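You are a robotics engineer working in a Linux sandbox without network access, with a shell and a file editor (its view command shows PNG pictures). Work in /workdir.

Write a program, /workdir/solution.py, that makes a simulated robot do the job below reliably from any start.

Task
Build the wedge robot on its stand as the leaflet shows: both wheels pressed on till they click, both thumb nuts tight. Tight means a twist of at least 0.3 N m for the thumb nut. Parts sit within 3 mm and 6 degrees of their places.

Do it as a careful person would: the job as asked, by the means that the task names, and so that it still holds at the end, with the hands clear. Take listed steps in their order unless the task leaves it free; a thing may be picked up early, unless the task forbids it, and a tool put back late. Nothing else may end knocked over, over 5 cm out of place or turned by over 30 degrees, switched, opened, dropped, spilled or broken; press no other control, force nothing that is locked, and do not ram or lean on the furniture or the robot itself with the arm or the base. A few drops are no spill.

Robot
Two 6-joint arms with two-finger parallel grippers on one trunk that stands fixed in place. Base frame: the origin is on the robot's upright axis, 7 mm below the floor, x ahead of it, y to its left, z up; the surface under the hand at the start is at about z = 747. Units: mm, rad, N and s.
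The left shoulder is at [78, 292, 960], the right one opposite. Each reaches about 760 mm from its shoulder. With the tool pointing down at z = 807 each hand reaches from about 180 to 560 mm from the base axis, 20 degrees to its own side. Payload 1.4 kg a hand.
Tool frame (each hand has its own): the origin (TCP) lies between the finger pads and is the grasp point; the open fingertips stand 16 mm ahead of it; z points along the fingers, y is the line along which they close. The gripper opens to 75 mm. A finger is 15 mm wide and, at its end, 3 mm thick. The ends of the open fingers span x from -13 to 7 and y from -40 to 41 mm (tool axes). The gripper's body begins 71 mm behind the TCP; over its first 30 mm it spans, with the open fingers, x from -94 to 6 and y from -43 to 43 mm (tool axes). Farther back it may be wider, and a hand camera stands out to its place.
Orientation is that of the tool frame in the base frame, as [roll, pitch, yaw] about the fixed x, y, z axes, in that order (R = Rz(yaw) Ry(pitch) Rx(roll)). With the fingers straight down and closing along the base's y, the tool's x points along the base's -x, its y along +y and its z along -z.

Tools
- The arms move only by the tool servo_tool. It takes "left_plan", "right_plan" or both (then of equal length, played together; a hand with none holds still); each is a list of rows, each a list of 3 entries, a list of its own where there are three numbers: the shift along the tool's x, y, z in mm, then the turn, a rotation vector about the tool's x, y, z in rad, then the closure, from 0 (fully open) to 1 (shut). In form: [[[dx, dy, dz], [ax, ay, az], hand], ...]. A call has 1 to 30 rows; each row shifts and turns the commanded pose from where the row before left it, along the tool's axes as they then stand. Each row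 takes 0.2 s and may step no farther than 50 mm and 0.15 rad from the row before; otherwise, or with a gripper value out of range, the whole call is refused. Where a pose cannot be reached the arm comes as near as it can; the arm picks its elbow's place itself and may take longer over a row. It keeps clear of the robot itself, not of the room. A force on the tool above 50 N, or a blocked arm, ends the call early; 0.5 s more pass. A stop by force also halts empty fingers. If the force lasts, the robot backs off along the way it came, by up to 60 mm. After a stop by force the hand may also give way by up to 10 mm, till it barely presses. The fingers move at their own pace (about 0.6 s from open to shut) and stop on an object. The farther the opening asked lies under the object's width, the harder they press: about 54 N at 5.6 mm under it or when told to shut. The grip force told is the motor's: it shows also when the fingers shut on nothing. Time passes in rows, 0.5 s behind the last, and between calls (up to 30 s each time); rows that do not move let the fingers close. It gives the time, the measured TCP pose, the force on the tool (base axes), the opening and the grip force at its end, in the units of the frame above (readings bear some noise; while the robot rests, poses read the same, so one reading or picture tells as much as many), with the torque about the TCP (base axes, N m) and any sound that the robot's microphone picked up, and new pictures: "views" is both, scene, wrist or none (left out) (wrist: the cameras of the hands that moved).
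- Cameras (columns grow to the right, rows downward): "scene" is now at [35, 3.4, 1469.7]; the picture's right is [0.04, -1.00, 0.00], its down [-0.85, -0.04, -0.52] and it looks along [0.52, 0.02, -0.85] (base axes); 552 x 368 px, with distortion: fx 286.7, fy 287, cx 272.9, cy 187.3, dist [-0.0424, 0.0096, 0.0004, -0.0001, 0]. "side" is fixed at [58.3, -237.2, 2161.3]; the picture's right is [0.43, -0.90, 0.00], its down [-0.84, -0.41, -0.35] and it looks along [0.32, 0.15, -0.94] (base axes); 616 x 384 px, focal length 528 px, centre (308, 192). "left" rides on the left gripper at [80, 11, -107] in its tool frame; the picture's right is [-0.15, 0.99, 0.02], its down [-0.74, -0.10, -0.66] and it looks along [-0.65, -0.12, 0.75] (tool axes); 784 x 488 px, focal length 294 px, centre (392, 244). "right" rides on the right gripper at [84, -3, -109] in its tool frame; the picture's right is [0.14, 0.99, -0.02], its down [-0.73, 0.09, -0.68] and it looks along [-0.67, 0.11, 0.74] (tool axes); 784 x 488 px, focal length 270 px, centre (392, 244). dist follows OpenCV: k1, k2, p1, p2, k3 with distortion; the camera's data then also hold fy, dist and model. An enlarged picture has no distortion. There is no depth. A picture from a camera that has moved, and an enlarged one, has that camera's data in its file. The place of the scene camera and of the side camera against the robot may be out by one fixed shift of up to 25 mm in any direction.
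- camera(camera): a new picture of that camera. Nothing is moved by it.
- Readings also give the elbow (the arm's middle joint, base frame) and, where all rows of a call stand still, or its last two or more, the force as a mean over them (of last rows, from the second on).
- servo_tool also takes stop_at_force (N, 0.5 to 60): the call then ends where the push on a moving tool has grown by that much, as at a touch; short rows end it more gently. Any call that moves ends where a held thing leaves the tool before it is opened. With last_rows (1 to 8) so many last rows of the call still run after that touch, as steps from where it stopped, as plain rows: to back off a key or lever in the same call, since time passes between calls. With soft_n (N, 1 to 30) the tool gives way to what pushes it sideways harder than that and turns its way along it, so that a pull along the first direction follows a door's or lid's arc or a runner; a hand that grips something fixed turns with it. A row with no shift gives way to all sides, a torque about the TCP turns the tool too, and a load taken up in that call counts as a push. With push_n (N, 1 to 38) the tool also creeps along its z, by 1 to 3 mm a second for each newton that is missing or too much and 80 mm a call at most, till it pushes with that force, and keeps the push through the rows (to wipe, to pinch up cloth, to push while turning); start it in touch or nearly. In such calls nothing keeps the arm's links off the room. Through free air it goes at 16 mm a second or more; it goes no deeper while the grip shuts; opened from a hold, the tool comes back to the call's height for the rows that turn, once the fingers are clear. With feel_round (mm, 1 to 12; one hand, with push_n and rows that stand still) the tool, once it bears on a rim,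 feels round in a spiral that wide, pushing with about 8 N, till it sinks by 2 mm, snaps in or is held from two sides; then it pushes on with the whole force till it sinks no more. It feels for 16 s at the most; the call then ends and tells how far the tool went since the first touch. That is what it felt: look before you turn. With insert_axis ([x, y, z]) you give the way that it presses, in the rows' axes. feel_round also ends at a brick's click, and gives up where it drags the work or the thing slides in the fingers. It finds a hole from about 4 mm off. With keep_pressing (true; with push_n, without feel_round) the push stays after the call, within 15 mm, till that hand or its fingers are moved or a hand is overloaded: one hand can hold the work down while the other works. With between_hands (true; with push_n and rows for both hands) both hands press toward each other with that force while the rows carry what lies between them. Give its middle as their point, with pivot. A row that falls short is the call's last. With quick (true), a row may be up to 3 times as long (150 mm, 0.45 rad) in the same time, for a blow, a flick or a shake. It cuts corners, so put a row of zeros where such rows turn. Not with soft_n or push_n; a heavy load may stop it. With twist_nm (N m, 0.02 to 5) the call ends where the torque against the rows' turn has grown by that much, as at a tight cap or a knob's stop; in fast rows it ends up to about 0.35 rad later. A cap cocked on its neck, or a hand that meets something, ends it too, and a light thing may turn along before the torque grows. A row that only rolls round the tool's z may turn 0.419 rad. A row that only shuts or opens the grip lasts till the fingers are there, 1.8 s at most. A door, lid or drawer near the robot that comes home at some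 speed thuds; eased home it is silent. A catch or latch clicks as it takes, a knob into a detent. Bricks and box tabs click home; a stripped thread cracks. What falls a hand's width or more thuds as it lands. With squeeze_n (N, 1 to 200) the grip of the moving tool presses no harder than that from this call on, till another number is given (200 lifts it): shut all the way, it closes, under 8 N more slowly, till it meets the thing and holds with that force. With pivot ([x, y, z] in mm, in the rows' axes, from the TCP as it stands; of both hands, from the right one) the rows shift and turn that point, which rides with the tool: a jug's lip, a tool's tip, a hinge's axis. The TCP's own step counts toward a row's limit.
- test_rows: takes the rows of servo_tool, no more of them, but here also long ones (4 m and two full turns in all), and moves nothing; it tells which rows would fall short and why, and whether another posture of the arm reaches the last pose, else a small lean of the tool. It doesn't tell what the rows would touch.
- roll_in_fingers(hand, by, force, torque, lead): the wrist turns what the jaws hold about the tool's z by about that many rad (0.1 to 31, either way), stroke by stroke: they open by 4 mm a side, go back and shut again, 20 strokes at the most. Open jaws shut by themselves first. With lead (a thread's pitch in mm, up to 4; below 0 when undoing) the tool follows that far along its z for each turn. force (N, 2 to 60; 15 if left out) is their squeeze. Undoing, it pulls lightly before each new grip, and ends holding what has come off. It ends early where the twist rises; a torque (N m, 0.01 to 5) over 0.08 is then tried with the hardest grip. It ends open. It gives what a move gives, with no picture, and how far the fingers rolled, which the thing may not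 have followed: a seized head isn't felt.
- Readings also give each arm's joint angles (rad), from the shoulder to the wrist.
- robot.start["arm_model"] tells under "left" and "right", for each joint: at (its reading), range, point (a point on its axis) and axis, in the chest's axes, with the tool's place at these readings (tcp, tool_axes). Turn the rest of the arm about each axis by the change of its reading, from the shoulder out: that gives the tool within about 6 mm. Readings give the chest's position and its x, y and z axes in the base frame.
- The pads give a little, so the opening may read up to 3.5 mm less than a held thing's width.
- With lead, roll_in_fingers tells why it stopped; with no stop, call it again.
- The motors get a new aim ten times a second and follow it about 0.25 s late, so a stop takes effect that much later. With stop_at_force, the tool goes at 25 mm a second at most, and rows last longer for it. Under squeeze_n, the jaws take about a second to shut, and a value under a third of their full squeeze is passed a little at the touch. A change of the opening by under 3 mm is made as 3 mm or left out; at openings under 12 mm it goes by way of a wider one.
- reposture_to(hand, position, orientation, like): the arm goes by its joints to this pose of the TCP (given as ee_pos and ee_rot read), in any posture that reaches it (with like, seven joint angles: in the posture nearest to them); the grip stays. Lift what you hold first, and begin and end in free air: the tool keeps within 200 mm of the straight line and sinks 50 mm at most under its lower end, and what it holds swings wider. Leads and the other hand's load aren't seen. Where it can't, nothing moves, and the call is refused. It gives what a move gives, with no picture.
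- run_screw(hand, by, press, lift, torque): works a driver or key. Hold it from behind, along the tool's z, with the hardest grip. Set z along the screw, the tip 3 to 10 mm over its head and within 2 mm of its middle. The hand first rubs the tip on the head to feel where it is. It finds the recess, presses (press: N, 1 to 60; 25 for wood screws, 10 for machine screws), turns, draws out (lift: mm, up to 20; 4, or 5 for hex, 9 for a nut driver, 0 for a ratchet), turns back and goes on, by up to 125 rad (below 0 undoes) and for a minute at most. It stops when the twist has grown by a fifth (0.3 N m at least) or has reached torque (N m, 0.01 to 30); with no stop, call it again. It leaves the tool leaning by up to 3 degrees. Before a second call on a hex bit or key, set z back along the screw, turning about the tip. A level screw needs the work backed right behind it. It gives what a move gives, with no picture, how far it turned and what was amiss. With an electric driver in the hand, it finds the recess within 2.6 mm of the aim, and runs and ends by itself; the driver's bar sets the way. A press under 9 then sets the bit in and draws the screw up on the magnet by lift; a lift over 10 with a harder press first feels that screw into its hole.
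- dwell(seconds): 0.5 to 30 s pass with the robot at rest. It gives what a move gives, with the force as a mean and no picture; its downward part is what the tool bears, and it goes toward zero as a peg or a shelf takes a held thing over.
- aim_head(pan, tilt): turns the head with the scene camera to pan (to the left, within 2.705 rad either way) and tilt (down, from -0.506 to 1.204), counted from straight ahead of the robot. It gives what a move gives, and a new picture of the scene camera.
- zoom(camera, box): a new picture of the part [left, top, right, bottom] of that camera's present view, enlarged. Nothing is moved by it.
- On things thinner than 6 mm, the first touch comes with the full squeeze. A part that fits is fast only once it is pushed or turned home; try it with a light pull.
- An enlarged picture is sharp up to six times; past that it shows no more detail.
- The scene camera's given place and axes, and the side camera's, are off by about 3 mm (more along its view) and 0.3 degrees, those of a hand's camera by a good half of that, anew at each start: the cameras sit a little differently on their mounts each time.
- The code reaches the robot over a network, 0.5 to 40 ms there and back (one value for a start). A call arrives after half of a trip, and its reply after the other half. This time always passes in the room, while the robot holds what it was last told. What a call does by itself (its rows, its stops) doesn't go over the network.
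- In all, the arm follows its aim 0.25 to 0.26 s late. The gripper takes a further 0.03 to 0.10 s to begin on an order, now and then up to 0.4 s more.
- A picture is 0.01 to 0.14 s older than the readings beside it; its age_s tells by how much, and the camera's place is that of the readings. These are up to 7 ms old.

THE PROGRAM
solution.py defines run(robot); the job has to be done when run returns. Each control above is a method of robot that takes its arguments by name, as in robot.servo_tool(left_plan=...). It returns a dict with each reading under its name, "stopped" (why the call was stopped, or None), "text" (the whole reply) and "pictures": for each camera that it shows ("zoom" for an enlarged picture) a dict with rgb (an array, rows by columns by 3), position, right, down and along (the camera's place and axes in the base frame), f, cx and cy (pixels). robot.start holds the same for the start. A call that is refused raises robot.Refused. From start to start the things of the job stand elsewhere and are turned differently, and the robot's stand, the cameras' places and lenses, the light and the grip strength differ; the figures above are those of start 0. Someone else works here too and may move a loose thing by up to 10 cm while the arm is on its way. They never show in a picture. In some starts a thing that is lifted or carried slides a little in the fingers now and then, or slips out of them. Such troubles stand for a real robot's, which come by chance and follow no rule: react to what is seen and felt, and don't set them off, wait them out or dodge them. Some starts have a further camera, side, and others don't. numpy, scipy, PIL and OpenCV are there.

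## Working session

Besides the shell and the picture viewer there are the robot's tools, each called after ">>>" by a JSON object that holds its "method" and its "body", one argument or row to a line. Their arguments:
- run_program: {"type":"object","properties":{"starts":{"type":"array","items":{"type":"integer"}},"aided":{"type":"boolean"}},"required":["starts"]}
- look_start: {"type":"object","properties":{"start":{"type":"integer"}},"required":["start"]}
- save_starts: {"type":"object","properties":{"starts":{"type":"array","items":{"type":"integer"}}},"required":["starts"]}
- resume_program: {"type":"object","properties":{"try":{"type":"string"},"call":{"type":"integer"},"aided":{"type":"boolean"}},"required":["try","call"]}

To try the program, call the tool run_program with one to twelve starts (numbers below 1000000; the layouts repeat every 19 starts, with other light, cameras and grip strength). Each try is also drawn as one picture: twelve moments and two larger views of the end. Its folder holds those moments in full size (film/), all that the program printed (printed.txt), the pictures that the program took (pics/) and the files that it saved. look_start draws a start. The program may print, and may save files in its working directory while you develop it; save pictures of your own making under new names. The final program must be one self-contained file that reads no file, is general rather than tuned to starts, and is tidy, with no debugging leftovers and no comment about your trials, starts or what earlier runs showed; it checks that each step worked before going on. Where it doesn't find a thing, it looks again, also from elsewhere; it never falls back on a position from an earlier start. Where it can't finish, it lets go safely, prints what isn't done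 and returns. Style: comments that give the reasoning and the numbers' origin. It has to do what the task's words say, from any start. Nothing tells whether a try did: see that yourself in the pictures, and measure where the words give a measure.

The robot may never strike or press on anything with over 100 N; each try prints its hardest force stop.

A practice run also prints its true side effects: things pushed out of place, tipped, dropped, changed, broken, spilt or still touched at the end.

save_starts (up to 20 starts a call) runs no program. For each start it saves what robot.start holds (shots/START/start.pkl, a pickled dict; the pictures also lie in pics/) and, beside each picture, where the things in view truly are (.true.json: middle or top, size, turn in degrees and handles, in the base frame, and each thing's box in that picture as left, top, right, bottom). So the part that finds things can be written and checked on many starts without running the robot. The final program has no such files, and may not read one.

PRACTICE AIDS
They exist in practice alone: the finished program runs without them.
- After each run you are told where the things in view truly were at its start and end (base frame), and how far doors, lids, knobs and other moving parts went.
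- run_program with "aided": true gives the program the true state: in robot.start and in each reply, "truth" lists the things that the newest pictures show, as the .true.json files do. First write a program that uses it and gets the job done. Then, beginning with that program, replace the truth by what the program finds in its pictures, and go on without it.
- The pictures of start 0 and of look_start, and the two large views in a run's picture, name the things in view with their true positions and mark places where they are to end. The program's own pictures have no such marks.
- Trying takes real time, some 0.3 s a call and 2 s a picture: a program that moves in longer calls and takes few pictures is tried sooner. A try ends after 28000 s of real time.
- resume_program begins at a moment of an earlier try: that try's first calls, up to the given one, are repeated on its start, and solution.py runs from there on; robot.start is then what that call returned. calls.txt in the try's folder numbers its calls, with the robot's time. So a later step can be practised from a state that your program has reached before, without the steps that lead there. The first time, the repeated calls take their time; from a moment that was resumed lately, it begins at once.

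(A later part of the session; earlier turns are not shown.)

```bash
cd /workdir && cat src/d_view.py
```

```text
# ---------------------------------------------------- pictures and fitting

class View:
    """A picture without distortion, and the pose T of its camera."""

    def __init__(self, picture, T=None):
        self.rgb = np.ascontiguousarray(picture['rgb'])
        self.height, self.width = self.rgb.shape[:2]
        self.f = picture['f']
        # The given centre counts from a pixel's corner, arrays from its middle.
        self.centre = np.array([picture['cx'], picture['cy']]) - .5
        self.T = camera_pose(picture) if T is None else T
        self.covered = np.zeros(self.rgb.shape[:2], np.uint8)
        self.blurs = {}

    def blurred(self, sigma):
        if sigma not in self.blurs:
            self.blurs[sigma] = cv2.GaussianBlur(self.rgb.astype(np.float32), (0, 0), sigma)
        return self.blurs[sigma]

    def pixels(self, local):
        return self.centre + self.f * local[..., :2] / np.maximum(local[..., 2:], 5)

    def project(self, points):
        return self.pixels(apply(inv(self.T), points))

    def ray(self, pixel):
        flat = (np.asarray(pixel, float) - self.centre) / self.f
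        return unit(np.concatenate([flat, np.ones(flat.shape[:-1] + (1,))], -1) @ self.T[:3, :3].T)

    def on_level(self, pixel, z):
        ray = self.ray(pixel)
        return self.T[:3, 3] + ray * (z - self.T[2, 3]) / np.minimum(ray[..., 2:], -1e-3)

    def pixels_per_mm(self, point):
        return self.f / max(apply(inv(self.T), point)[2], 20)

    def shows(self, pixels, margin=3):
        u, v = np.round(pixels).astype(int).T
        inside = (u >= margin) & (v >= margin) & (u < self.width - margin) & (v < self.height - margin)
        return inside & (self.covered[v.clip(0, self.height - 1), u.clip(0, self.width - 1)] == 0)

    def cover(self, corners, margin=0):
        """Blank out a convex body, with a margin in pixels."""
        hull = cv2.convexHull(np.round(self.project(corners)).clip(-2e4, 2e4).astype(np.int32))
        cv2.fillConvexPoly(self.covered, hull, 1)
        if margin >= 1:
            cv2.polylines(self.covered, [hull], True, 1, int(2 * margin))


def camera_pose(picture):
    axes = np.array([picture['right'], picture['down'], picture['along']], float).T
    return pose(Rotation.from_matrix(axes).as_matrix(), picture['position'])


class Edges:
    """Where a part's edges would lie in a view, with the part at pose T."""

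    def __init__(self, view, shape, T, others=()):
        self.view = view
        eye = view.T[:3, 3]
        at, along, out, tone, weight, index = shape.seen_from(apply(inv(T), eye))
        to_camera = inv(view.T) @ T
        local = apply(to_camera, at)
        keep = view.shows(view.pixels(local)) & (local[:, 2] > 20)
        for other, place in others:
            back = inv(place)
            keep[keep] = ~other.hides(apply(back @ T, at[keep]), apply(back, eye))
        self.share = weight[keep].sum() / max(weight.sum(), 1e-9)
        self.at, self.tone, self.index, local = at[keep], tone[keep], index[keep], local[keep]
        R = to_camera[:3, :3]
        self.pixel = view.pixels(local)
        self.zoom = view.f / local[:, 2]
        run = (view.pixels(local + .01 * along[keep] @ R.T) - self.pixel) * 100
        self.run = unit(run)
        normal = self.run[:, ::-1] * (1, -1)
        outward = rowdot(view.pixels(local + .01 * out[keep] @ R.T) - self.pixel, normal)
        self.normal = normal * np.where(outward < 0, -1, 1)[:, None]
        # An edge that points at the eye crowds its points together; they then count less.
        self.spacing = norm(run, axis=1) * shape.step
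        self.weight = weight[keep] * np.minimum(1, norm(run, axis=1) / self.zoom) * shape.step
        pull = np.c_[self.normal, -rowdot(self.normal, local[:, :2]) / local[:, 2]] * self.zoom[:, None] @ R
        self.slope = np.c_[pull, np.cross(self.at, pull)]

    def search(self, span, keep=4):
        """The strongest steps of colour within span pixels across each point: offsets and strengths."""
        stride = 1. if span < 14 else 2.
        image = self.view.blurred(.8 * stride)
        count = int(np.ceil(span / stride)) + 2
        offsets = np.arange(-count, count + 1) * stride
        grid = self.pixel[:, None] + offsets[None, :, None] * self.normal[:, None]
        aside = (self.run * np.clip(self.spacing / 5, .5, 2)[:, None])[:, None]
        profile = np.mean([cv2.remap(image, (grid + k * aside).astype(np.float32), None, cv2.INTER_LINEAR,
                                     borderMode=cv2.BORDER_REPLICATE) for k in (-2, -1, 0, 1, 2)], axis=0)
        fall = profile[:, :-2] - profile[:, 2:]
        size = norm(fall, axis=2)
        toned = rowdot(fall, self.tone[:, None])
        strength = np.where(self.tone.any(1)[:, None], np.minimum(size, 2.5 * toned), size)
        before, mid, after = strength[:, :-2], strength[:, 1:-1], strength[:, 2:]
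        contrast = mid / (profile[:, 2:-2].max(2) + 30)
        # 4 % is what grain and wood figure reach; from 20 % on an edge is beyond doubt.
        score = np.where((mid >= before) & (mid > after), np.clip((contrast - .04) / .16, 0, 1.5), 0)
        place = offsets[2:-2] + stride * .5 * (after - before) / np.maximum(2 * mid - before - after, 1e-6)
        best = np.argsort(-score, axis=1)[:, :keep]
        score = np.take_along_axis(score, best, 1)
        mid = np.take_along_axis(mid, best, 1) * (score > 0)
        place = np.where(score > 0, np.take_along_axis(place, best, 1), 1e3)
        # Sharpening puts a faint echo some three pixels beside each strong edge.
        beside = np.abs(place[:, :, None] - place[:, None]) < 5 * stride
        echo = (beside & (mid[:, :, None] < .3 * mid[:, None])).any(2)
        return np.where(echo, 1e3, place), np.sqrt(np.minimum(score, 1)) * ~echo


class Fit:
    """A fitted pose, the share of its edges that were found, and how much edge (mm) was in view."""

    def __init__(self, T, support=0., length=0., information=None):
        self.T, self.support, self.length, self.information = T, support, length, information


def best_of(fits):
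    return max(fits, key=lambda found: found.support)


def belief(mm, rad, frame=np.eye(4)):
    """Information on a small move of a part, from spreads along the axes of a frame given in the part's."""
    R, p = frame[:3, :3], frame[:3, 3]
    change = np.zeros((6, 6))
    change[:3, :3] = change[3:, 3:] = R.T
    change[:3, 3:] = R.T @ np.cross(p, np.eye(3))
    spread = np.r_[np.broadcast_to(mm, 3), np.broadcast_to(rad, 3)]
    return change.T @ np.diag(spread ** -2.) @ change


def fit(views, shape, T, prior, span=3., others=(), expected=None):
    """Move a part from T till its edges lie on the views'. They are sought within span mm."""
    expected = T if expected is None else expected
    information, support, length = prior, 0., 0.
    while True:
        last = span < .45
        slopes, places, strengths, weights, widths, errors = [], [], [], [], [], []
        for view in views:
            edges = Edges(view, shape, T, others)
            if len(edges.at) < 3:
                continue
            place, strength = edges.search(np.clip(span * np.median(edges.zoom), 3, 45))
            slopes.append(edges.slope)
            places.append(place)
            strengths.append(strength)
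            weights.append(edges.weight)
            widths.append(np.maximum(span * edges.zoom * .5, .9))
            # An edge is good to 0.3 pixel and 0.08 mm of model, and errs alike over some 8 mm.
            errors.append(np.hypot(.3, .08 * edges.zoom))
        if not slopes:
            return Fit(T, 0., 0., prior)
        slope, place, strength, weight, width, error = (
            np.concatenate(x) for x in (slopes, places, strengths, weights, widths, errors))
        off = -as_six(inv(T) @ expected)
        move, rows = np.zeros(6), np.arange(len(place))
        for narrowing in (1.5, 1.2, 1, .85, .7, .7):
            miss = place - (slope @ move)[:, None]
            trust = strength / (1 + (miss / (width[:, None] * narrowing)) ** 2) ** 2
            pick = trust.argmax(1)
            w = trust[rows, pick] * weight / 8 / error ** 2
            information = prior + slope.T @ (slope * w[:, None])
            move = np.linalg.solve(information, slope.T @ (w * place[rows, pick]) - prior @ off)
        T = T @ as_pose(move)
        if last:
            hit = np.abs(place - (slope @ move)[:, None]) < 3 * error[:, None]
            length = weight.sum()
            support = (weight * (hit * np.minimum(1, 2 * strength)).max(1)).sum() / length
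            return Fit(T, support, length / len(views), information)
        span *= .55


class Matcher:
    """Slides a part's edges over a coarse copy of a view, to come within fit's span."""

    def __init__(self, view, point, grain):
        self.view = view
        self.cell = max(1., grain * view.pixels_per_mm(point))
        size = (int(view.width / self.cell), int(view.height / self.cell))
        self.factor = np.array(size) / (view.width, view.height)
        small = cv2.GaussianBlur(cv2.resize(view.rgb, size, interpolation=cv2.INTER_AREA).astype(np.float32),
                                 (0, 0), .6)
        level = small.max(2, keepdims=True) + 30
        self.du, self.dv = (cv2.Sobel(small, cv2.CV_32F, a, 1 - a) / (4 * level) for a in (1, 0))
        self.blank = cv2.resize(view.covered, size, interpolation=cv2.INTER_NEAREST) > 0
        self.maps = {}

    def response(self, tone, sector):
        key = (tone, sector if any(tone) else sector % 8)
        if key not in self.maps:
            c, s = np.cos(sector * np.pi / 8), np.sin(sector * np.pi / 8)
            across, along = -(c * self.du + s * self.dv), c * self.dv - s * self.du
            if any(tone):
                strength = across @ np.array(tone) - np.abs(along @ np.array(tone))
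            else:
                strength = norm(across, axis=2) - 1.5 * norm(along, axis=2)
            strength = np.maximum(strength, 0).astype(np.float32)
            strength = strength / (strength + .12)
            strength[self.blank] = .15
            self.maps[key] = np.pad(cv2.GaussianBlur(strength, (0, 0), .7), 1, constant_values=.15)
        return self.maps[key]

    def slide(self, shape, T, span, others=(), level=False):
        """The best score within span mm across the view, and the pose for it (at T's height if level)."""
        view = self.view
        edges = Edges(view, shape, T, others)
        if len(edges.at) < 8:
            return 0., T
        middle = apply(T, shape.middle)
        count = int(np.ceil(span * view.pixels_per_mm(middle) / self.cell))
        steps = np.arange(-count, count + 1)
        some = slice(None, None, 1 + len(edges.at) // 350)
        cells = np.round((edges.pixel[some] + .5) * self.factor + .5).astype(int)
        sectors = np.round(heading(edges.normal[some].T) * 8 / np.pi).astype(int) % 16
        weight = edges.weight[some]
        kinds, kind = np.unique(np.c_[edges.tone[some], sectors], axis=0, return_inverse=True)
        total = np.zeros((len(steps), len(steps)))
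        for k, row in enumerate(kinds):
            response = self.response(tuple(row[:3]), int(row[3]))
            these = kind.ravel() == k
            u = (cells[these, 0, None] + steps).clip(0, response.shape[1] - 1)
            v = (cells[these, 1, None] + steps).clip(0, response.shape[0] - 1)
            total += np.tensordot(weight[these], response[v[:, :, None], u[:, None, :]], 1)
        v, u = np.unravel_index(total.argmax(), total.shape)
        pixel = view.project(middle) + steps[[u, v]] / self.factor
        eye = view.T[:3, 3]
        if level:
            moved = shift(*(view.on_level(pixel, middle[2]) - middle)) @ T
        else:
            moved = shift(*eye) @ pose(between(middle - eye, view.ray(pixel))) @ shift(*-eye) @ T
        return total.max() / weight.sum(), moved


def seek(view, shape, guesses, prior, span, others=(), level=False, grain=1.2, tries=3):
    """Fit the most promising of several rough poses, each first slid by up to span mm."""
    matcher = Matcher(view, apply(guesses[0], shape.middle), grain)
    slid = sorted((matcher.slide(shape, T, span, others, level) for T in guesses), key=lambda s: -s[0])
    found = best_of(fit([view], shape, T, prior, 2.5 * grain, others) for _, T in slid[:tries])
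    # A fit to a repeating pattern can be one repeat out.
    return best_of([found] + [fit([view], shape, found.T @ step, prior, 2.5, others) for step in shape.repeats])
```

```bash
cd /workdir && cat src/e_arm.py src/f_cal.py
```

```text
# ------------------------------------------------------------- the robot

TOOL_DOWN = np.diag([-1., 1, -1])
OPENING = 75.
# N mm per rad, from the force that is read against the joints' lag when the tool leans on something.
STIFFNESS = np.array([80, 80, 80, 10, 10, 10]) * 1e3
# Some three times the angle within which friction holds each joint.
SHIVER = np.array([8, 25, -25, 15, 15, 15]) * 1e-3
PALM = corners_of((-94, 6), (-48, 48), (-101, -66))


class Trouble(Exception):
    """A step did not work; the caller may try it afresh."""


class Arm:
    """One arm. Poses given to it and by it are true ones; only `read` and `aim` are in the motors' terms."""

    def __init__(self, rig, side):
        self.rig, self.side = rig, side
        self.sign = 1 if side == 'left' else -1
        model = rig.state['arm_model'][side]
        real = [0, 1, 3, 4, 5, 6]
        point, axis, at, span = (np.array(model[k])[real] for k in ('point', 'axis', 'at', 'range'))
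        point = point + rig.state['chest position']
        tool = pose(Rotation.from_matrix(np.array(model['tool_axes']).T).as_matrix(),
                    np.add(model['tcp'], rig.state['chest position']))
        # The last two axes cross in the arm's plane, which gives the joints in closed form.
        wrist = point[5] + axis[5] * (axis[5] @ (point[4] - point[5]))
        self.foot = np.r_[point[0, :2], point[1, 2]]
        self.links = norm([point[1] - self.foot, point[2] - point[1], point[3] - point[2], wrist - point[3]], axis=1)
        self.wrist = apply(inv(tool), wrist)
        q = self.angles(tool)
        sense = np.sign(rowdot(axis, self.joints(q)[1]))
        self.limits = np.sort(q[:, None] + sense[:, None] * (span - at[:, None]), axis=1)
        self.errors = np.zeros(9)
        self.mount = inv(self.read) @ camera_pose(rig.state['pictures'][side])
        self.aim = self.read
        self.closure = 0.
        self.held, self.hold = None, None

    def angles(self, T):
        """Swing, shoulder, elbow, wrist pitch, wrist tilt and roll for a tool pose (elbow 0: out of reach)."""
        _, upper, fore, neck = self.links
        wrist = apply(T, self.wrist) - self.foot
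        swing = heading(wrist)
        R = rz(-swing) @ T[:3, :3]
        pitch = np.arctan2(R[0, 2], R[2, 2]) % (2 * np.pi)
        R = rotv([0, -pitch, 0]) @ R
        out = norm(wrist[:2]) - self.links[0] - neck * np.sin(pitch)
        up = wrist[2] - neck * np.cos(pitch)
        elbow = np.arccos(np.clip((out ** 2 + up ** 2 - upper ** 2 - fore ** 2) / (2 * upper * fore), -1, 1))
        shoulder = np.arctan2(out, up) - np.arctan2(fore * np.sin(elbow), upper + fore * np.cos(elbow))
        return np.array([swing, shoulder, elbow, pitch - shoulder - elbow,
                         np.arctan2(-R[1, 2], R[2, 2]), np.arctan2(-R[0, 1], R[0, 0])])

    def joints(self, q):
        """The joints' places and axes, and the tool's pose."""
        steps = (np.zeros(3), self.links[0] * EX, *(length * EZ for length in self.links[1:]), np.zeros(3))
        R, p, places, axes = np.eye(3), self.foot, [], []
        for angle, step, axis in zip(q, steps, (EZ, EY, EY, EY, EX, EZ)):
            p = p + R @ step
            places.append(p)
            axes.append(R @ axis)
            R = R @ rotv(angle * axis)
        return np.array(places), np.array(axes), pose(R, p - R @ self.wrist)

    def tool_at(self, q):
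        return self.joints(q)[2]

    def joint_error(self, q, errors=None):
        """True less read angles: a fixed offset each, and sag in step with the lever of the hand's weight."""
        errors = self.errors if errors is None else errors
        places, axes, tool = self.joints(q)
        lever = rowdot(np.cross(apply(tool, (-30, 0, -110)) - places, -EZ), axes) / 300
        return errors[:6] + lever * errors[[8, 6, 7, 8, 8, 8]]

    def true_from(self, read, errors=None):
        q = self.angles(read)
        return self.tool_at(q + self.joint_error(q, errors)) @ inv(self.tool_at(q)) @ read

    def motor_angles(self, T):
        q = self.angles(T)
        return q - self.joint_error(q - self.joint_error(q))

    def room(self, T):
        """How far (rad) the nearest joint is from its end at this pose; below 0 it can't be reached."""
        q = self.angles(T)
        both = np.array([q, q - self.errors[:6]])
        # A nearly straight elbow can't be steered, so 0.3 rad counts as its end.
        return min((both - self.limits[:, 0]).min(), (self.limits[:, 1] - both).min(), both[:, 2].min() - .3) - .03

    @property
    def read(self):
        state = self.rig.state
        return pose(Rotation.from_euler('xyz', state[self.side + '_ee_rot']).as_matrix(), state[self.side + '_ee_pos'])

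    @property
    def tool(self):
        return self.true_from(self.read)

    @property
    def width(self):
        return self.rig.state[self.side + '_gripper_width']

    @property
    def force(self):
        state = self.rig.state
        return np.array(state.get(self.side + '_mean force', state[self.side + '_force']))

    def rows(self, aims):
        rows = []
        for aim in aims:
            step = as_six(inv(self.aim) @ aim)
            rows.append([step[:3].tolist(), step[3:].tolist(), float(self.closure)])
            self.aim = aim
        return rows

    def split(self, aims):
        """The same way in steps that one row may take."""
        steps, last = [], self.aim
        for aim in aims:
            move = as_six(inv(last) @ aim)
            count = int(max(norm(move[:3]) / 45, norm(move[3:]) / .14)) + 1
            steps += [last @ as_pose(move * (i + 1) / count) for i in range(count)]
            last = aim
        return steps

    def send(self, aims, **options):
        aims = self.split(aims)
        for i in range(0, len(aims), 30):
            reply = self.rig.call('servo_tool', **{self.side + '_plan': self.rows(aims[i:i + 30])}, **options)
            if reply['stopped']:
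                self.aim = self.read
                if 'twist_nm' in options and 'twist' in reply['stopped']:
                    break
                raise Trouble(f"the {self.side} arm was stopped: {reply['stopped']}")
        return reply

    def follow(self, poses, **options):
        return self.send([self.aim_for(T) for T in poses], **options)

    def glide(self, *poses, step=6):
        """Straight lines through these poses, slowly enough for the soft joints to keep to them."""
        corners = (self.true_from(self.aim),) + poses
        self.follow([T for a, b in zip(corners, poses) for T in straight(a, b, step)] + [poses[-1]])

    def settle(self, T):
        """Joint friction leaves the tool up to 3 mm off; a fading shiver brings that under 1 mm."""
        q = self.motor_angles(T)
        way = [self.aim_for(pose_) for pose_ in straight(self.true_from(self.aim), T, 4)]
        self.send(way + [self.tool_at(q + SHIVER * (-1) ** i * max(0, 1 - i / 14)) for i in range(17)])
        # What is left in free air is the load's sag and the drift of the reckoned aim.
        if norm((self.read - self.aim)[:3, 3]) < 5:
            self.aim = self.read

    def nudge(self, T):
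        """Make up for what the readings show to be missing to this pose."""
        for _ in range(3):
            miss = as_six(inv(self.tool) @ T)
            if not 1.2 < norm(miss[:3]) < 9:
                break
            self.send([self.aim @ as_pose(.8 * miss)] * 2)

    def fingers(self, opening):
        self.closure = 1 - min(opening, OPENING) / OPENING
        self.send([self.aim] * 2)

    def pressing(self, aim, force, point, torque=(0, 0, 0)):
        """The aim that winds the soft joints up to this force (through a point in the tool's frame) and torque."""
        q = self.angles(aim)
        places, axes, tool = self.joints(q + self.joint_error(q))
        load = rowdot(np.cross(apply(tool, point) - places, force) + torque, axes)
        return self.tool_at(q + load / STIFFNESS)

    def aim_for(self, T):
        return self.tool_at(self.motor_angles(T))

    def swing_to(self, goal, **options):
        a, b = self.angles(self.aim), self.motor_angles(goal)
        count = int(np.abs(b - a).max() / .1) + 1
        return self.send([self.tool_at(a + (b - a) * min(1, (i + 1) / count)) for i in range(count + 1)], **options)

    def look(self, point=None, radius=60):
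        view = self.rig.picture(self.side, self.tool @ self.mount, point, radius)
        view.T = self.tool @ self.mount
        for corners in finger_shape(round(self.width)).hulls + [PALM]:
            view.cover(apply(self.tool, corners), 1.2 * view.pixels_per_mm(self.tool[:3, 3]))
        return view

    def seat_camera(self):
        """The fingers in the picture tell how the camera sits on this hand."""
        view = self.look(apply(self.tool, (-8, 0, -8)), 42)
        view.T = self.mount
        view.covered[:] = 0
        shape, prior = finger_shape(self.width), belief(1.7, .003, self.mount)
        rough = seek(view, shape, [np.eye(4)], prior, 6, grain=.6)
        found = fit([view], shape, rough.T, prior, 1., expected=np.eye(4))
        if found.support > .7:
            self.mount = inv(found.T) @ self.mount
        return found.support > .7


class Rig:
    """The robot: its latest readings, its arms and its cameras."""

    def __init__(self, robot):
        self.robot, self.state = robot, robot.start
        self.lenses = dict(robot.start['pictures'])
        self.scene_fix = np.eye(4)
        self.arms = [Arm(self, side) for side in ('left', 'right')]

    def call(self, name, **arguments):
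        try:
            reply = getattr(self.robot, name)(**arguments)
        except self.robot.Refused as refusal:
            raise Trouble(f'{name} was refused: {refusal}') from None
        if 'left_ee_pos' in reply:
            self.state = reply
        return reply

    def picture(self, camera, T, point, radius):
        """A view of the camera at pose T, enlarged round a point if one is given."""
        whole = View(self.lenses[camera], T)
        size = np.array([whole.width, whole.height])
        centre, half = size / 2, size / 2
        if point is not None:
            flat = (whole.project(point) - whole.centre) / whole.f
            bend = 1 + self.lenses[camera].get('dist', [0])[0] * min(flat @ flat, 2)
            centre = whole.centre + whole.f * flat * bend
            half = radius * whole.pixels_per_mm(point) * np.sqrt(1 + flat ** 2)
            # Past six times an enlarged picture shows nothing more.
            half = size * np.clip((half / size).max(), 1 / 13, .5)
            centre = centre.clip(half, size - half)
        box = [int(round(x)) for x in np.r_[centre - half, centre + half]]
        return View(self.call('zoom', camera=camera, box=box)['pictures']['zoom'], T)

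    def aim_head(self, pan, tilt):
        self.lenses['scene'] = self.call('aim_head', pan=float(pan), tilt=float(tilt))['pictures']['scene']

    def look(self, point=None, radius=60):
        return self.picture('scene', self.scene_fix @ camera_pose(self.lenses['scene']), point, radius)


# ------------------------------------------------------------ calibration

# The task gives the table as about 747 high, give or take a centimetre or so;
# board and stand add 28. It only aims the first looks.
ROUGH_CHASSIS_Z = 770.


def hsv_of(view):
    hsv = cv2.cvtColor(view.blurred(.8) / 255, cv2.COLOR_RGB2HSV)
    return hsv[..., 0], hsv[..., 1], hsv[..., 2]


def shaken(view, shape, found, prior, others=()):
    """A fit can lock on the wrong side of a thin rail: try again from 3 mm to each side."""
    for _ in range(3):
        tries = [fit([view], shape, found.T @ shift(*(3 * d * axis)), prior, 2.5, others)
                 for axis in np.eye(3) for d in (1, -1)]
        best = best_of(tries)
        if best.support < found.support + .02:
            break
        found = best
    return found


def park_pose(arm):
    swing = arm.sign * 62 * DEG
    return pose(rz(swing) @ TOOL_DOWN, np.r_[(arm.foot + rz(swing) @ (215 * EX))[:2], 1000])


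def find_chassis(rig):
    """The chassis as the head camera sees it, good to some centimetres."""
    shape = chassis_shape(.96)
    whole = rig.look()
    hue, saturation, _ = hsv_of(whole)
    # It is the most deeply orange thing of its size on the table.
    orange = cv2.blur(saturation ** 2 * ((hue < 30) | (hue > 355)), (25, 25))
    places = whole.on_level(np.dstack(np.meshgrid(np.arange(whole.width), np.arange(whole.height))),
                            ROUGH_CHASSIS_Z + 15)
    orange[(np.abs(places[..., 0] - 450) > 250) | (np.abs(places[..., 1]) > 420)] = 0
    for _ in range(4):
        v, u = np.unravel_index(orange.argmax(), orange.shape)
        cv2.circle(orange, (int(u), int(v)), 30, 0, -1)
        view = rig.look(places[v, u], 125)
        guesses = [pose(rz(yaw * DEG), places[v, u] - 15 * EZ + view.ray(view.project(places[v, u])) * nearer)
                   for yaw in range(-150, -29, 3) for nearer in (-30, 0, 30)]
        prior = belief(40, (.005, .005, .1))
        found = shaken(view, shape, seek(view, shape, guesses, prior, 45, grain=1.6), prior)
        if found.support > .55:
            return found.T
    raise Trouble('the chassis was not found')


class Calibration:
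    """The joints' errors, the hand cameras' seats, the kit's size and the chassis's place, from looks at it."""

    # Spreads: joint offsets and sag (rad), then what the fingers leave open of a camera's seat (mm, rad).
    ARM = np.r_[[.02] * 3, [.07] * 3, [.015] * 3, [.3] * 3, [.003] * 3]

    def __init__(self, rig, rough):
        self.rig, self.rough = rig, rough
        self.shape = chassis_shape(1.)
        self.spread = np.r_[.03, 25, 25, 25, .01, self.ARM, self.ARM]
        self.values = np.zeros(len(self.spread))
        self.looks, self.mounts = [], {}

    def unpack(self, values):
        values = values * self.spread
        place = pose(rz(heading(self.rough[:3, 0]) + values[4]), self.rough[:3, 3] + values[1:4])
        return .96 + values[0], place, dict(zip(self.rig.arms, values[5:].reshape(2, -1)))

    def expected(self, values, arm, read):
        """The full-size chassis that would look the same to the hand's camera, in that camera's frame."""
        scale, place, arms = self.unpack(values)
        T = inv(arm.true_from(read, arms[arm][:9]) @ as_pose(arms[arm][9:]) @ self.mounts[arm]) @ place
        return pose(T[:3, :3], T[:3, 3] / scale)

    def misses(self, values):
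        return np.array([as_six(inv(self.expected(values, arm, read)) @ found.T)
                         for arm, read, _, found in self.looks])

    def solve(self):
        trust = np.array([[min(1, found.support / .7) ** 4] for *_, found in self.looks])
        # This model of the arm is good to some 0.7 mm and 0.003 rad.
        error = np.r_[[.7] * 3, [.003] * 3]
        for _ in range(3):
            self.values = least_squares(lambda x: np.r_[(self.misses(x) / error * trust).ravel(), x],
                                        self.values, max_nfev=4).x
            trust = np.minimum(trust, 3 / np.abs(self.misses(self.values) / error).max(1, keepdims=True))
        self.scale, self.place, arms = self.unpack(self.values)
        for arm, mount in self.mounts.items():
            arm.errors, arm.mount = arms[arm][:9], as_pose(arms[arm][9:]) @ mount

    def measure(self, arm, read, view, doubt):
        T = self.expected(self.values, arm, read)
        middle = apply(T, self.shape.middle)
        rolls = np.arange(-doubt, doubt + 1) * 2.5 * DEG
        guesses = [shift(*(middle * (1 + farther))) @ turn(*(unit(middle) * roll)) @ shift(*-middle) @ T
                   for roll in rolls for farther in np.arange(-min(doubt, 3), min(doubt, 3) + 1) * .04]
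        prior = belief(20, .1)
        return shaken(view, self.shape, seek(view, self.shape, guesses, prior, 6 + 12 * doubt, grain=1.5), prior)

    def look(self, arm):
        count = sum(look[0] is arm for look in self.looks)
        doubt = (6, 4, 3, 2, 1)[min(count, 4)]
        view = arm.look(self.unpack(self.values)[1][:3, 3] + 15 * EZ, 90 + 8 * doubt)
        view.T = np.eye(4)
        self.looks.append((arm, arm.read, view, self.measure(arm, arm.read, view, doubt)))
        self.solve()

    def viewpoints(self, arm):
        """Poses that turn every joint a good way: share of the way out, height, yaw, lean out and lean aside."""
        for share, height, yaw, out, aside in ((.75, 170, 0, 15, 0), (.85, 150, -50, 20, 15), (1, 110, -95, 15, 0),
                                               (1, 90, -30, 35, -15), (1, 90, 95, 25, 0), (.9, 110, 50, 5, -15),
                                               (.55, 130, 0, 0, 20)):
            for more in range(0, 50, 5):
                place = self.unpack(self.values)[1][:3, 3]
                way = (place - arm.foot) * (1, 1, 0)
                lean = rotv(rz(heading(way)) @ (aside * DEG, -(out + more) * DEG, 0))
                R = lean @ rz(heading(way) + yaw * DEG) @ TOOL_DOWN
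                T = pose(R, place - (1 - share) * way + height * EZ)
                if arm.room(T) > .05:
                    yield T
                    break

    def run(self):
        for arm in self.rig.arms:
            for T in self.viewpoints(arm):
                arm.swing_to(T)
                if arm not in self.mounts and arm.seat_camera():
                    self.mounts[arm] = arm.mount
                if arm in self.mounts:
                    self.look(arm)
            arm.swing_to(park_pose(arm))
        self.looks = [(arm, read, view, best_of([found, self.measure(arm, read, view, 0)]))
                      for arm, read, view, found in self.looks]
        self.solve()
        view = self.rig.look(self.rough[:3, 3] + 15 * EZ, 105)
        eye = view.T[:3, 3]
        seen = fit([view], chassis_shape(self.scale),
                   pose(self.rough[:3, :3], eye + (self.rough[:3, 3] - eye) * self.scale / .96), belief(20, .01))
        self.rig.scene_fix = self.place @ inv(seen.T)
```

```bash
cd /workdir && cat src/g_kit.py src/h_bench.py src/i_find.py
```

```text
# --------------------------------------------------------------- the kit

class Grip:
    """The tool's pose in a part's frame, the width between the pads, and how much less it is liked."""

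    def __init__(self, T, width, cost):
        self.T, self.width, self.cost = T, width, cost


def grips_from_above(spot, width, yaws, cost=0., leans=range(-30, 51, 5), rest=np.eye(4)):
    """Grips whose fingertips reach down to a spot; a lean above 0 lowers the camera's side."""
    grips = []
    for yaw, lean in product(yaws, leans):
        R = rz(yaw * DEG) @ TOOL_DOWN @ rotv([0, -lean * DEG, 0])
        # The pads' middle lies 10 mm ahead of the TCP, the tips' corners 16.3 mm, and 7 mm to each side.
        low = min((R @ (x, 0, 16.3))[2] for x in (-7, 7))
        T = inv(rest) @ pose(R, apply(rest, spot) - (*(10 * R[:2, 2]), low))
        grips.append(Grip(T, width, cost + (lean / 20) ** 2))
    return grips


class Kind:
    """A sort of part.

    cue: the colour that gives it away; turns: the turns that leave it the same;
    rests: the ways it can lie, the usual one first; seats: its poses on the chassis;
    out: the direction in which it leaves a seat; entry: how far out it first touches.
    """

    def __init__(self, name, shape, cue, turns, rests, grips, seats, entry, out=EZ):
        self.name, self.shape, self.cue, self.turns = name, shape, cue, turns
        self.grips, self.seats, self.entry, self.out = grips, seats, entry, out
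        self.rests = [np.eye(4)] + rests

    def lying(self, point, yaw, rest):
        """The pose in which it rests on a level, with its middle over a point of that level."""
        T = turn(0, 0, yaw) @ rest @ shift(*-self.shape.middle)
        return shift(*point) @ shift(0, 0, -apply(T, self.shape.corners)[:, 2].min()) @ T

    def yaws(self, rest, step):
        """Yaws so many degrees apart, as far as they differ."""
        alike = sum((rest @ t @ inv(rest))[2, 2] > .99 for t in self.turns)
        return np.arange(0, 360 / alike, step) * DEG


def kit(scale):
    """The leaflet's parts in the leaflet's order. Chassis frame: x to the right, y to the motors, z up."""
    def grips(spot, width, *more, **options):
        return grips_from_above(scale * np.array(spot), scale * width, *more, **options)

    def seat(x, y, z, yaw=0):
        return pose(rz(yaw * DEG), scale * np.array([x, y, z]))

    def turns(count, axis=EZ):
        return [turn(*(axis * 2 * np.pi * k / count)) for k in range(count)]

    def box(name, cue, long, wide, high, looks, at):
        middle = (0, 0, high / 2)
        both = [grip for options in ({}, overturned) for grip in grips(middle, 2 * wide, [0, 180], **options)
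                + grips(middle, 2 * long, [90, 270], long / 50, **options)]
        return Kind(name, labelled_box(scale, long, wide, high, *looks), cue, turns(2), [on_side, on_end, on_top],
                    both, [at], 7 * scale)

    on_side, on_end, on_top = turn(np.pi / 2, 0, 0), turn(0, np.pi / 2, 0), turn(np.pi, 0, 0)
    overturned = dict(rest=on_top, leans=(40, 45, 50))
    return [
        Kind('motor', motor_shape(scale), 'odd', turns(4, EX), [inv(on_end)],
             grips((-12, 0, -1.5), 22, [180]) + grips((-12, 0, -2), 22, [0], 1),
             [seat(-66.5, 34, 15, 180), seat(66.5, 34, 15)], 8 * scale),
        Kind('wheel', wheel_shape(scale), 'dark', turns(24, EX), [on_end, inv(on_end)],
             grips((0, 0, -9), 48, [0, 180]), [seat(-80.5, 34, 15, 180), seat(80.5, 34, 15)], 12 * scale, EX),
        box('receiver', 'green', 14, 12, 19, (1.8, (12.57, 7.34), GREEN), seat(40, -16, 4)),
        box('battery', 'blue', 28, 15, 21, (2.3, (24.9, 9.2), BLUE), seat(-22, -16, 4)),
        Kind('ramp', ramp_shape(scale), 'red', turns(1), [turn(-40 * DEG, 0, 0)],
             grips((0, -41, -12.5), 13.5, [90], leans=range(0, 46, 5))
             + grips((0, -41, -12.5), 13.5, [270], .5, leans=range(-30, 16, 5))
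             + grips((0, -20.6, -10.5), 62.2, [0, 180], 1), [seat(0, -63, 28)], 27 * scale),
        Kind('plate', plate_shape(scale), 'red', turns(2), [],
             grips((0, 0, 7), 13.3, [0, 180]) + grips((0, 0, 7), 63.4, [90, 270], 4), [seat(0, 0, 28)], 15 * scale),
        Kind('nut', nut_shape(scale), 'blue', turns(6), [on_top, on_side, on_end],
             grips((0, 0, 4), 27, [0]) + grips((0, 0, 11), 27, [0], **overturned),
             [seat(0, -63, 32), seat(0, 63, 32)], 11 * scale),
    ]


class Part:
    def __init__(self, kind, T):
        self.kind, self.shape, self.T = kind, kind.shape, T
        self.seat = None
        # A wheel's outline is the same from both sides.
        self.faced = kind.name != 'wheel'

    @property
    def middle(self):
        return apply(self.T, self.shape.middle)

# ------------------------------------------------- the bench and the ways

# Half the board's length and width.
BOARD = np.array([390, 165])


def block(xs, ys, zs):
    s = Shape()
    s.solid(corners_of(xs, ys, zs), 0)
    return s.finish()


@lru_cache(None)
def hand_points(opening):
    """Points on the fingers' edges, the palm, the wrist and the camera, in the tool's frame."""
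    cuts = np.array([(16.3, -7.2, 0, 3.5), (-10.9, -31, 1.2, 8.2), (-31, -49, 2, 17), (-55, -92, 3, 27)])
    points = []
    for z in np.r_[16.3:-20:-4, -22:-56:-5.5]:
        rear, inner, outer = (np.interp(-z, -cuts[:, 0], cuts[:, k]) for k in (1, 2, 3))
        across = [d * (opening / 2 + y) for d in (1, -1) for y in (inner, outer)]
        points.append(corners_of((rear, (rear + 6.6) / 2, 6.6), across, [z]))
    points.append(corners_of((-94, -44, 6), (-48, 0, 48), (-71, -101)))
    points += [corners_of([-44 + 38 * np.cos(a)], [38 * np.sin(a)], range(-110, -211, -10))
               for a in np.arange(8) * np.pi / 4]
    points.append(corners_of((66, 110), (-30, 0, 30), (-150, -135, -120, -105)))
    return np.vstack(points)


class Bench:
    """What is known to stand where, and the ways that keep clear of it."""

    def __init__(self, rig, scale, place):
        self.rig, self.scale, self.place = rig, scale, place
        self.kinds = kit(scale)
        self.chassis = chassis_shape(scale)
        self.parts = []
        # The board is 780 x 330 x 9 and carries the chassis 20 above it, 10 behind its middle.
        self.board = place @ shift(0, -10 * scale, -20 * scale)
        self.board_z = self.board[2, 3]
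        self.table_z = self.board_z - 9 * scale
        self.fixtures = [(block(*scale * np.array([(-390, 390), (-165, 165), (-60, 0)])), self.board),
                         (block(*scale * np.array([(-80, 80), (-58, -12), (-60, 7)])), place)]
        # The plate that carries the arms, with 8 mm to spare.
        self.shelf = block((-200, 168), (-408, 408), (0, 901))

    def things(self, *but):
        """Shapes and poses of the chassis and of all parts that are not in a hand."""
        but += tuple(arm.held for arm in self.rig.arms)
        return [(self.chassis, self.place)] + [(p.shape, p.T) for p in self.parts if p not in but]

    def move_chassis(self, T):
        for part in self.parts:
            if part.seat is not None:
                part.T = T @ inv(self.place) @ part.T
        self.place = T

    def ground_at(self, point):
        """The height of what a part there lies on and, at the board's edge, the axis that it may tip about."""
        local = apply(inv(self.board), point)[:2]
        beyond = np.abs(local) - self.scale * BOARD
        outward = self.board[:3, beyond.argmax()] * np.sign(local[beyond.argmax()])
        brink = np.cross(EZ, outward) if abs(beyond.max()) < 25 else None
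        return (self.board_z if beyond.max() < 0 else self.table_z), brink

    def clearance(self, points, *but):
        """The least distance of these points to the chassis and the parts, and to what lies under them."""
        least = 30.
        for shape, T in self.things(*but):
            near = points[norm(points - apply(T, shape.middle), axis=1) < shape.reach + least]
            if len(near):
                least = min(least, shape.gap(apply(inv(T), near)).min())
        ground = min(shape.gap(apply(inv(T), points)).min() for shape, T in self.fixtures)
        return min(least, self.shelf.gap(points).min()), min(ground, points[:, 2].min() - self.table_z)

    def behind(self, points):
        """How far these points reach into the space behind the board, where the leaflet leans."""
        local = apply(inv(self.board), points)
        return max(0, (local[:, 1] - 165 * self.scale - .3 * local[:, 2]).max())

    def outline(self, arm):
        points = hand_points(round(arm.width))
        if arm.held:
            points = np.vstack([points, apply(arm.hold, arm.held.shape.corners)])
        return points

    def raised(self, arm, T):
        """The pose over T at which the hand and its load pass over everything on the bench."""
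        points = self.outline(arm)
        # The plate's handle is the highest thing, 49 mm over the chassis's foot; the arm may trail by 15.
        T = shift(0, 0, max(0, self.place[2, 3] + 65 - apply(T, points)[:, 2].min())) @ T
        for _ in range(40):
            outward = unit((T[:3, 3] - arm.foot) * (1, 1, 0))
            if self.shelf.gap(apply(T, points)).min() < 6:
                T = shift(0, 0, 5) @ T
            elif arm.angles(T)[2] < .3:
                T = shift(*(-3 * outward)) @ T
            else:
                break
        return T

    def travel(self, arm, goal, **options):
        """Up, across by the joints, and down to the goal."""
        here = arm.true_from(arm.aim)
        a, b = self.raised(arm, here), self.raised(arm, goal)
        qa, qb = arm.angles(a), arm.angles(b)
        count = int(max(np.abs(qb - qa).max() / .12, norm(b[:3, 3] - a[:3, 3]) / 35)) + 1
        across = []
        for share in np.arange(1, count + 1) / count:
            T = arm.tool_at(qa + share * (qb - qa))
            T[2, 3] = a[2, 3] + share * (b[2, 3] - a[2, 3])
            across.append(self.raised(arm, T))
        return arm.follow(straight(here, a, 20) + [a] + across + [b] + straight(b, goal, 15) + [goal], **options)

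    def park(self, *but):
        for arm in self.rig.arms:
            if arm not in but and norm(arm.tool[:3, 3] - park_pose(arm)[:3, 3]) > 50:
                self.travel(arm, park_pose(arm))

    def crowding(self, T, opening, *but):
        """How tight it is round the hand at this pose; None where it doesn't fit."""
        points = apply(T, hand_points(round(opening)))
        things, ground = self.clearance(points, *but)
        if things < .5 or ground < 1.5:
            return None
        return 6 / (things + 1) + self.behind(points) / 10

    def vantage(self, point, worth=lambda arm, eye: 0):
        """A free arm and a pose of its tool from which its camera has a close view of this point."""
        options = []
        for arm, yaw, lean, height in product(self.rig.arms, range(0, 360, 20), (-15, 0, 15, 30), (45, 75)):
            R = rz(yaw * DEG) @ TOOL_DOWN
            T = pose(R @ rotv([0, -lean * DEG, 0]), point + 25 * R[:, 0] + height * EZ)
            points = apply(T, hand_points(OPENING))
            if not arm.held and arm.room(T) > .06 and min(self.clearance(points)) > 12:
                merit = worth(arm, (T @ arm.mount)[:3, 3]) - .02 / arm.room(T) - self.behind(points) / 100
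                options.append((merit - height / 1000, arm, T))
        if not options:
            raise Trouble('no hand gets a view of it')
        return max(options, key=lambda option: option[0])[1:]


# --------------------------------------------------------- finding parts

# Chance lays up to half of a part's edges on those of other things.
SURE = .6


def face_wheel(part, view, scale):
    """Tell a wheel's sides apart by the bore, which shows dark from 22 degrees off the face."""
    if part.faced:
        return
    toward = unit(apply(inv(part.T), view.T[:3, 3]))[0]

    def brightness(radii):
        points = [(8 * np.sign(toward), r * np.cos(a), r * np.sin(a)) for r in radii for a in np.arange(16) * np.pi / 8]
        pixels = view.project(apply(part.T, scale * np.array(points)))
        u, v = np.round(pixels[view.shows(pixels)]).astype(int).T
        return view.blurred(.8)[v, u, :2].mean(1)

    bore, hub = brightness((1, 2, 2.6, 3.2)), brightness((8, 10, 12))
    if abs(toward) > .38 and len(bore) > 55 and len(hub) > 20:
        part.faced = True
        if (np.percentile(bore, 15) < .72 * np.median(hub)) == (toward > 0):
            part.T = part.T @ turn(0, 0, np.pi)


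class Plan:
    """A view redrawn from straight above, one pixel a millimetre, in the board's frame."""

    # The board with a hand's width round it, which is as far as anyone moves a part.
    CORNER, SIZE = np.array([-490, -265]), (980, 510)

    def __init__(self, bench, view):
        self.bench, self.view = bench, view
        cells = np.dstack(np.meshgrid(*map(np.arange, self.SIZE)))
        self.pixels = view.project(self.point(cells)).astype(np.float32)
        self.colour = cv2.GaussianBlur(cv2.remap(view.blurred(.8), self.pixels, None, cv2.INTER_LINEAR,
                                                 borderMode=cv2.BORDER_REFLECT), (0, 0), 1)
        view.cover(corners_of((60, 172), (-410, 410), (880, 893)))
        self.covered = view.covered
        self.cues = {}

    def point(self, cell):
        """The place of a cell, at half a part's height."""
        flat = np.asarray(cell) + self.CORNER
        return apply(self.bench.board, np.concatenate([flat, np.full(flat.shape[:-1] + (1,), 12)], -1))

    def cue(self, name):
        if name not in self.cues:
            r, g, b = self.colour.transpose(2, 0, 1) / (self.colour.max(2) + 30)
            if name == 'dark':
                # Darker than a shadow, and no wider than a wheel.
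                cue = cv2.morphologyEx(np.log(self.colour.max(2) + 30), cv2.MORPH_BLACKHAT, np.ones((61, 61))) - .5
            elif name == 'odd':
                # A shadow dims all colours alike; steel and brass differ in hue from the wood round them.
                around = cv2.medianBlur(self.colour.astype(np.uint8), 91)
                cue = np.ptp(np.log((self.colour + 30) / (around + 30.)), axis=2) - .12
            else:
                cue = {'blue': np.minimum(b - r, 2 * (b - g)), 'green': np.minimum(g - r, 2 * (g - b)),
                       'red': np.minimum(r - g, r - 2 * g + b)}[name] - .04
            self.cues[name] = np.maximum(cue, 0)
        return self.cues[name]

    def open_ground(self, things):
        """1 where the view shows something other than the robot and these things."""
        view = self.view
        view.covered = self.covered.copy()
        for shape, T in things:
            if apply(inv(view.T) @ T, shape.corners)[:, 2].min() > 10:
                view.cover(apply(T, shape.corners), 4 * view.pixels_per_mm(T[:3, 3]))
        return 1 - cv2.remap(view.covered, self.pixels, None, cv2.INTER_NEAREST, borderValue=1)


class Finder:
    """Colour proposes where a part may lie; its edges in a closer picture decide."""

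    def __init__(self, bench):
        self.bench = bench
        self.bare = None
        cells = np.dstack(np.meshgrid(*map(np.arange, Plan.SIZE))) + Plan.CORNER
        # Off the board come the leaflet's pictures, the table's edge and the floor.
        self.likely = np.interp((np.abs(cells) - bench.scale * BOARD).max(2), (10, 50), (1, .2))

    def missing(self, kind):
        return sum(part.kind is kind for part in self.bench.parts) < len(kind.seats)

    def guesses(self, kind, view, point):
        """Sets of poses for a part seen at about this point, the likeliest set first."""
        bench = self.bench
        step = np.clip(400 / kind.shape.reach, 6, 15)

        def lying(rest, level):
            foot = np.r_[view.on_level(view.project(point), level + 12)[:2], level]
            return [kind.lying(foot, yaw, rest) for yaw in kind.yaws(rest, step)]

        def tipped(poses, axes):
            return [about(apply(T, kind.shape.middle), axis) @ T for T in poses for axis in axes]

        level, brink = bench.ground_at(point)
        yield lying(kind.rests[0], level)
        if brink is not None:
            yield tipped(lying(kind.rests[0], bench.board_z - 4), [brink * angle for angle in (.25, .5, .75)])
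        for rest in kind.rests[1:]:
            yield lying(rest, level)

    def identify(self, kind, view, point, things):
        found = Fit(None)
        for guesses in self.guesses(kind, view, point):
            prior = belief((10, 10, 4), (.05, .05, .2), pose(guesses[0][:3, :3].T))
            other = seek(view, kind.shape, guesses, prior, min(kind.shape.reach, 32), things,
                         level=True, grain=np.clip(kind.shape.reach / 30, .9, 2))
            if other.length > 2 * kind.shape.reach:
                found = best_of([found, other])
            if found.support > .8:
                break
        return found

    def scan(self, camera, plans, kinds):
        """Add the missing parts of these kinds that the plans show."""
        bench = self.bench
        # The surest colours first, so that the parts they find are out of the way of the vaguer ones.
        for colour in ('red', 'blue', 'green', 'dark', 'odd'):
            likely = self.likely.copy()
            for _ in range(6):
                wanted = [kind for kind in kinds if kind.cue == colour and self.missing(kind)]
                if not wanted:
                    break
                things = bench.things()
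                cue = np.max([plan.cue(colour) * plan.open_ground(things + bench.fixtures[1:]) for plan in plans], 0)
                cue = cv2.GaussianBlur(cue * likely, (0, 0), 8)
                u, v = np.unravel_index(cue.argmax(), cue.shape)[::-1]
                if cue.max() < .008:
                    break
                point = plans[0].point((u, v))
                view = camera.look(point, max(kind.shape.reach for kind in wanted) + 30)
                fits = {self.identify(kind, view, point, things): kind for kind in wanted}
                found = max(fits, key=lambda f: (f.support - SURE) * f.length)
                if found.support > SURE:
                    bench.parts.append(Part(fits[found], found.T))
                    face_wheel(bench.parts[-1], view, bench.scale)
                else:
                    cv2.circle(likely, (int(u), int(v)), 28, 0, -1)

    def from_head(self, kinds):
        bench = self.bench
        bench.park()
        plans = [Plan(bench, bench.rig.look(apply(bench.board, (x, y, 10)), 140))
                 for x, y in product((-300, 0, 300), (-110, 90))]
        if self.bare is None:
            marked = np.min([np.where(plan.open_ground([]), plan.cue('odd') + plan.cue('dark'), 1)
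                             for plan in plans], axis=0)
            self.bare = cv2.distanceTransform((marked < .12).astype(np.uint8), cv2.DIST_L2, 3)
        self.scan(bench.rig, plans, kinds)

    def bare_round(self, point):
        """How far from this point the first look showed nothing on the board, not even a wheel's chock."""
        u, v = (apply(inv(self.bench.board), point)[:2] - Plan.CORNER).astype(int)
        return self.bare[v, u]

    def from_hand(self, arm, kinds):
        self.scan(arm, [Plan(self.bench, arm.look())], kinds)

    def search(self, kinds):
        """With the head first; then with the hands, which also see the strip that the robot's shelf hides."""
        bench = self.bench
        if any(map(self.missing, kinds)):
            self.from_head(kinds)
        for (x, y), arm in product(((250, 230), (250, -30), (400, 250), (400, 30)), bench.rig.arms[::-1]):
            if not any(map(self.missing, kinds)):
                break
            bench.park(arm)
            arm.closure = 0.
            bench.travel(arm, pose(rz(-arm.sign * 100 * DEG) @ TOOL_DOWN @ rotv([0, .2, 0]),
                                   (x, arm.sign * y, bench.board_z + (190 if x < 300 else 150))))
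            self.from_hand(arm, kinds)
```

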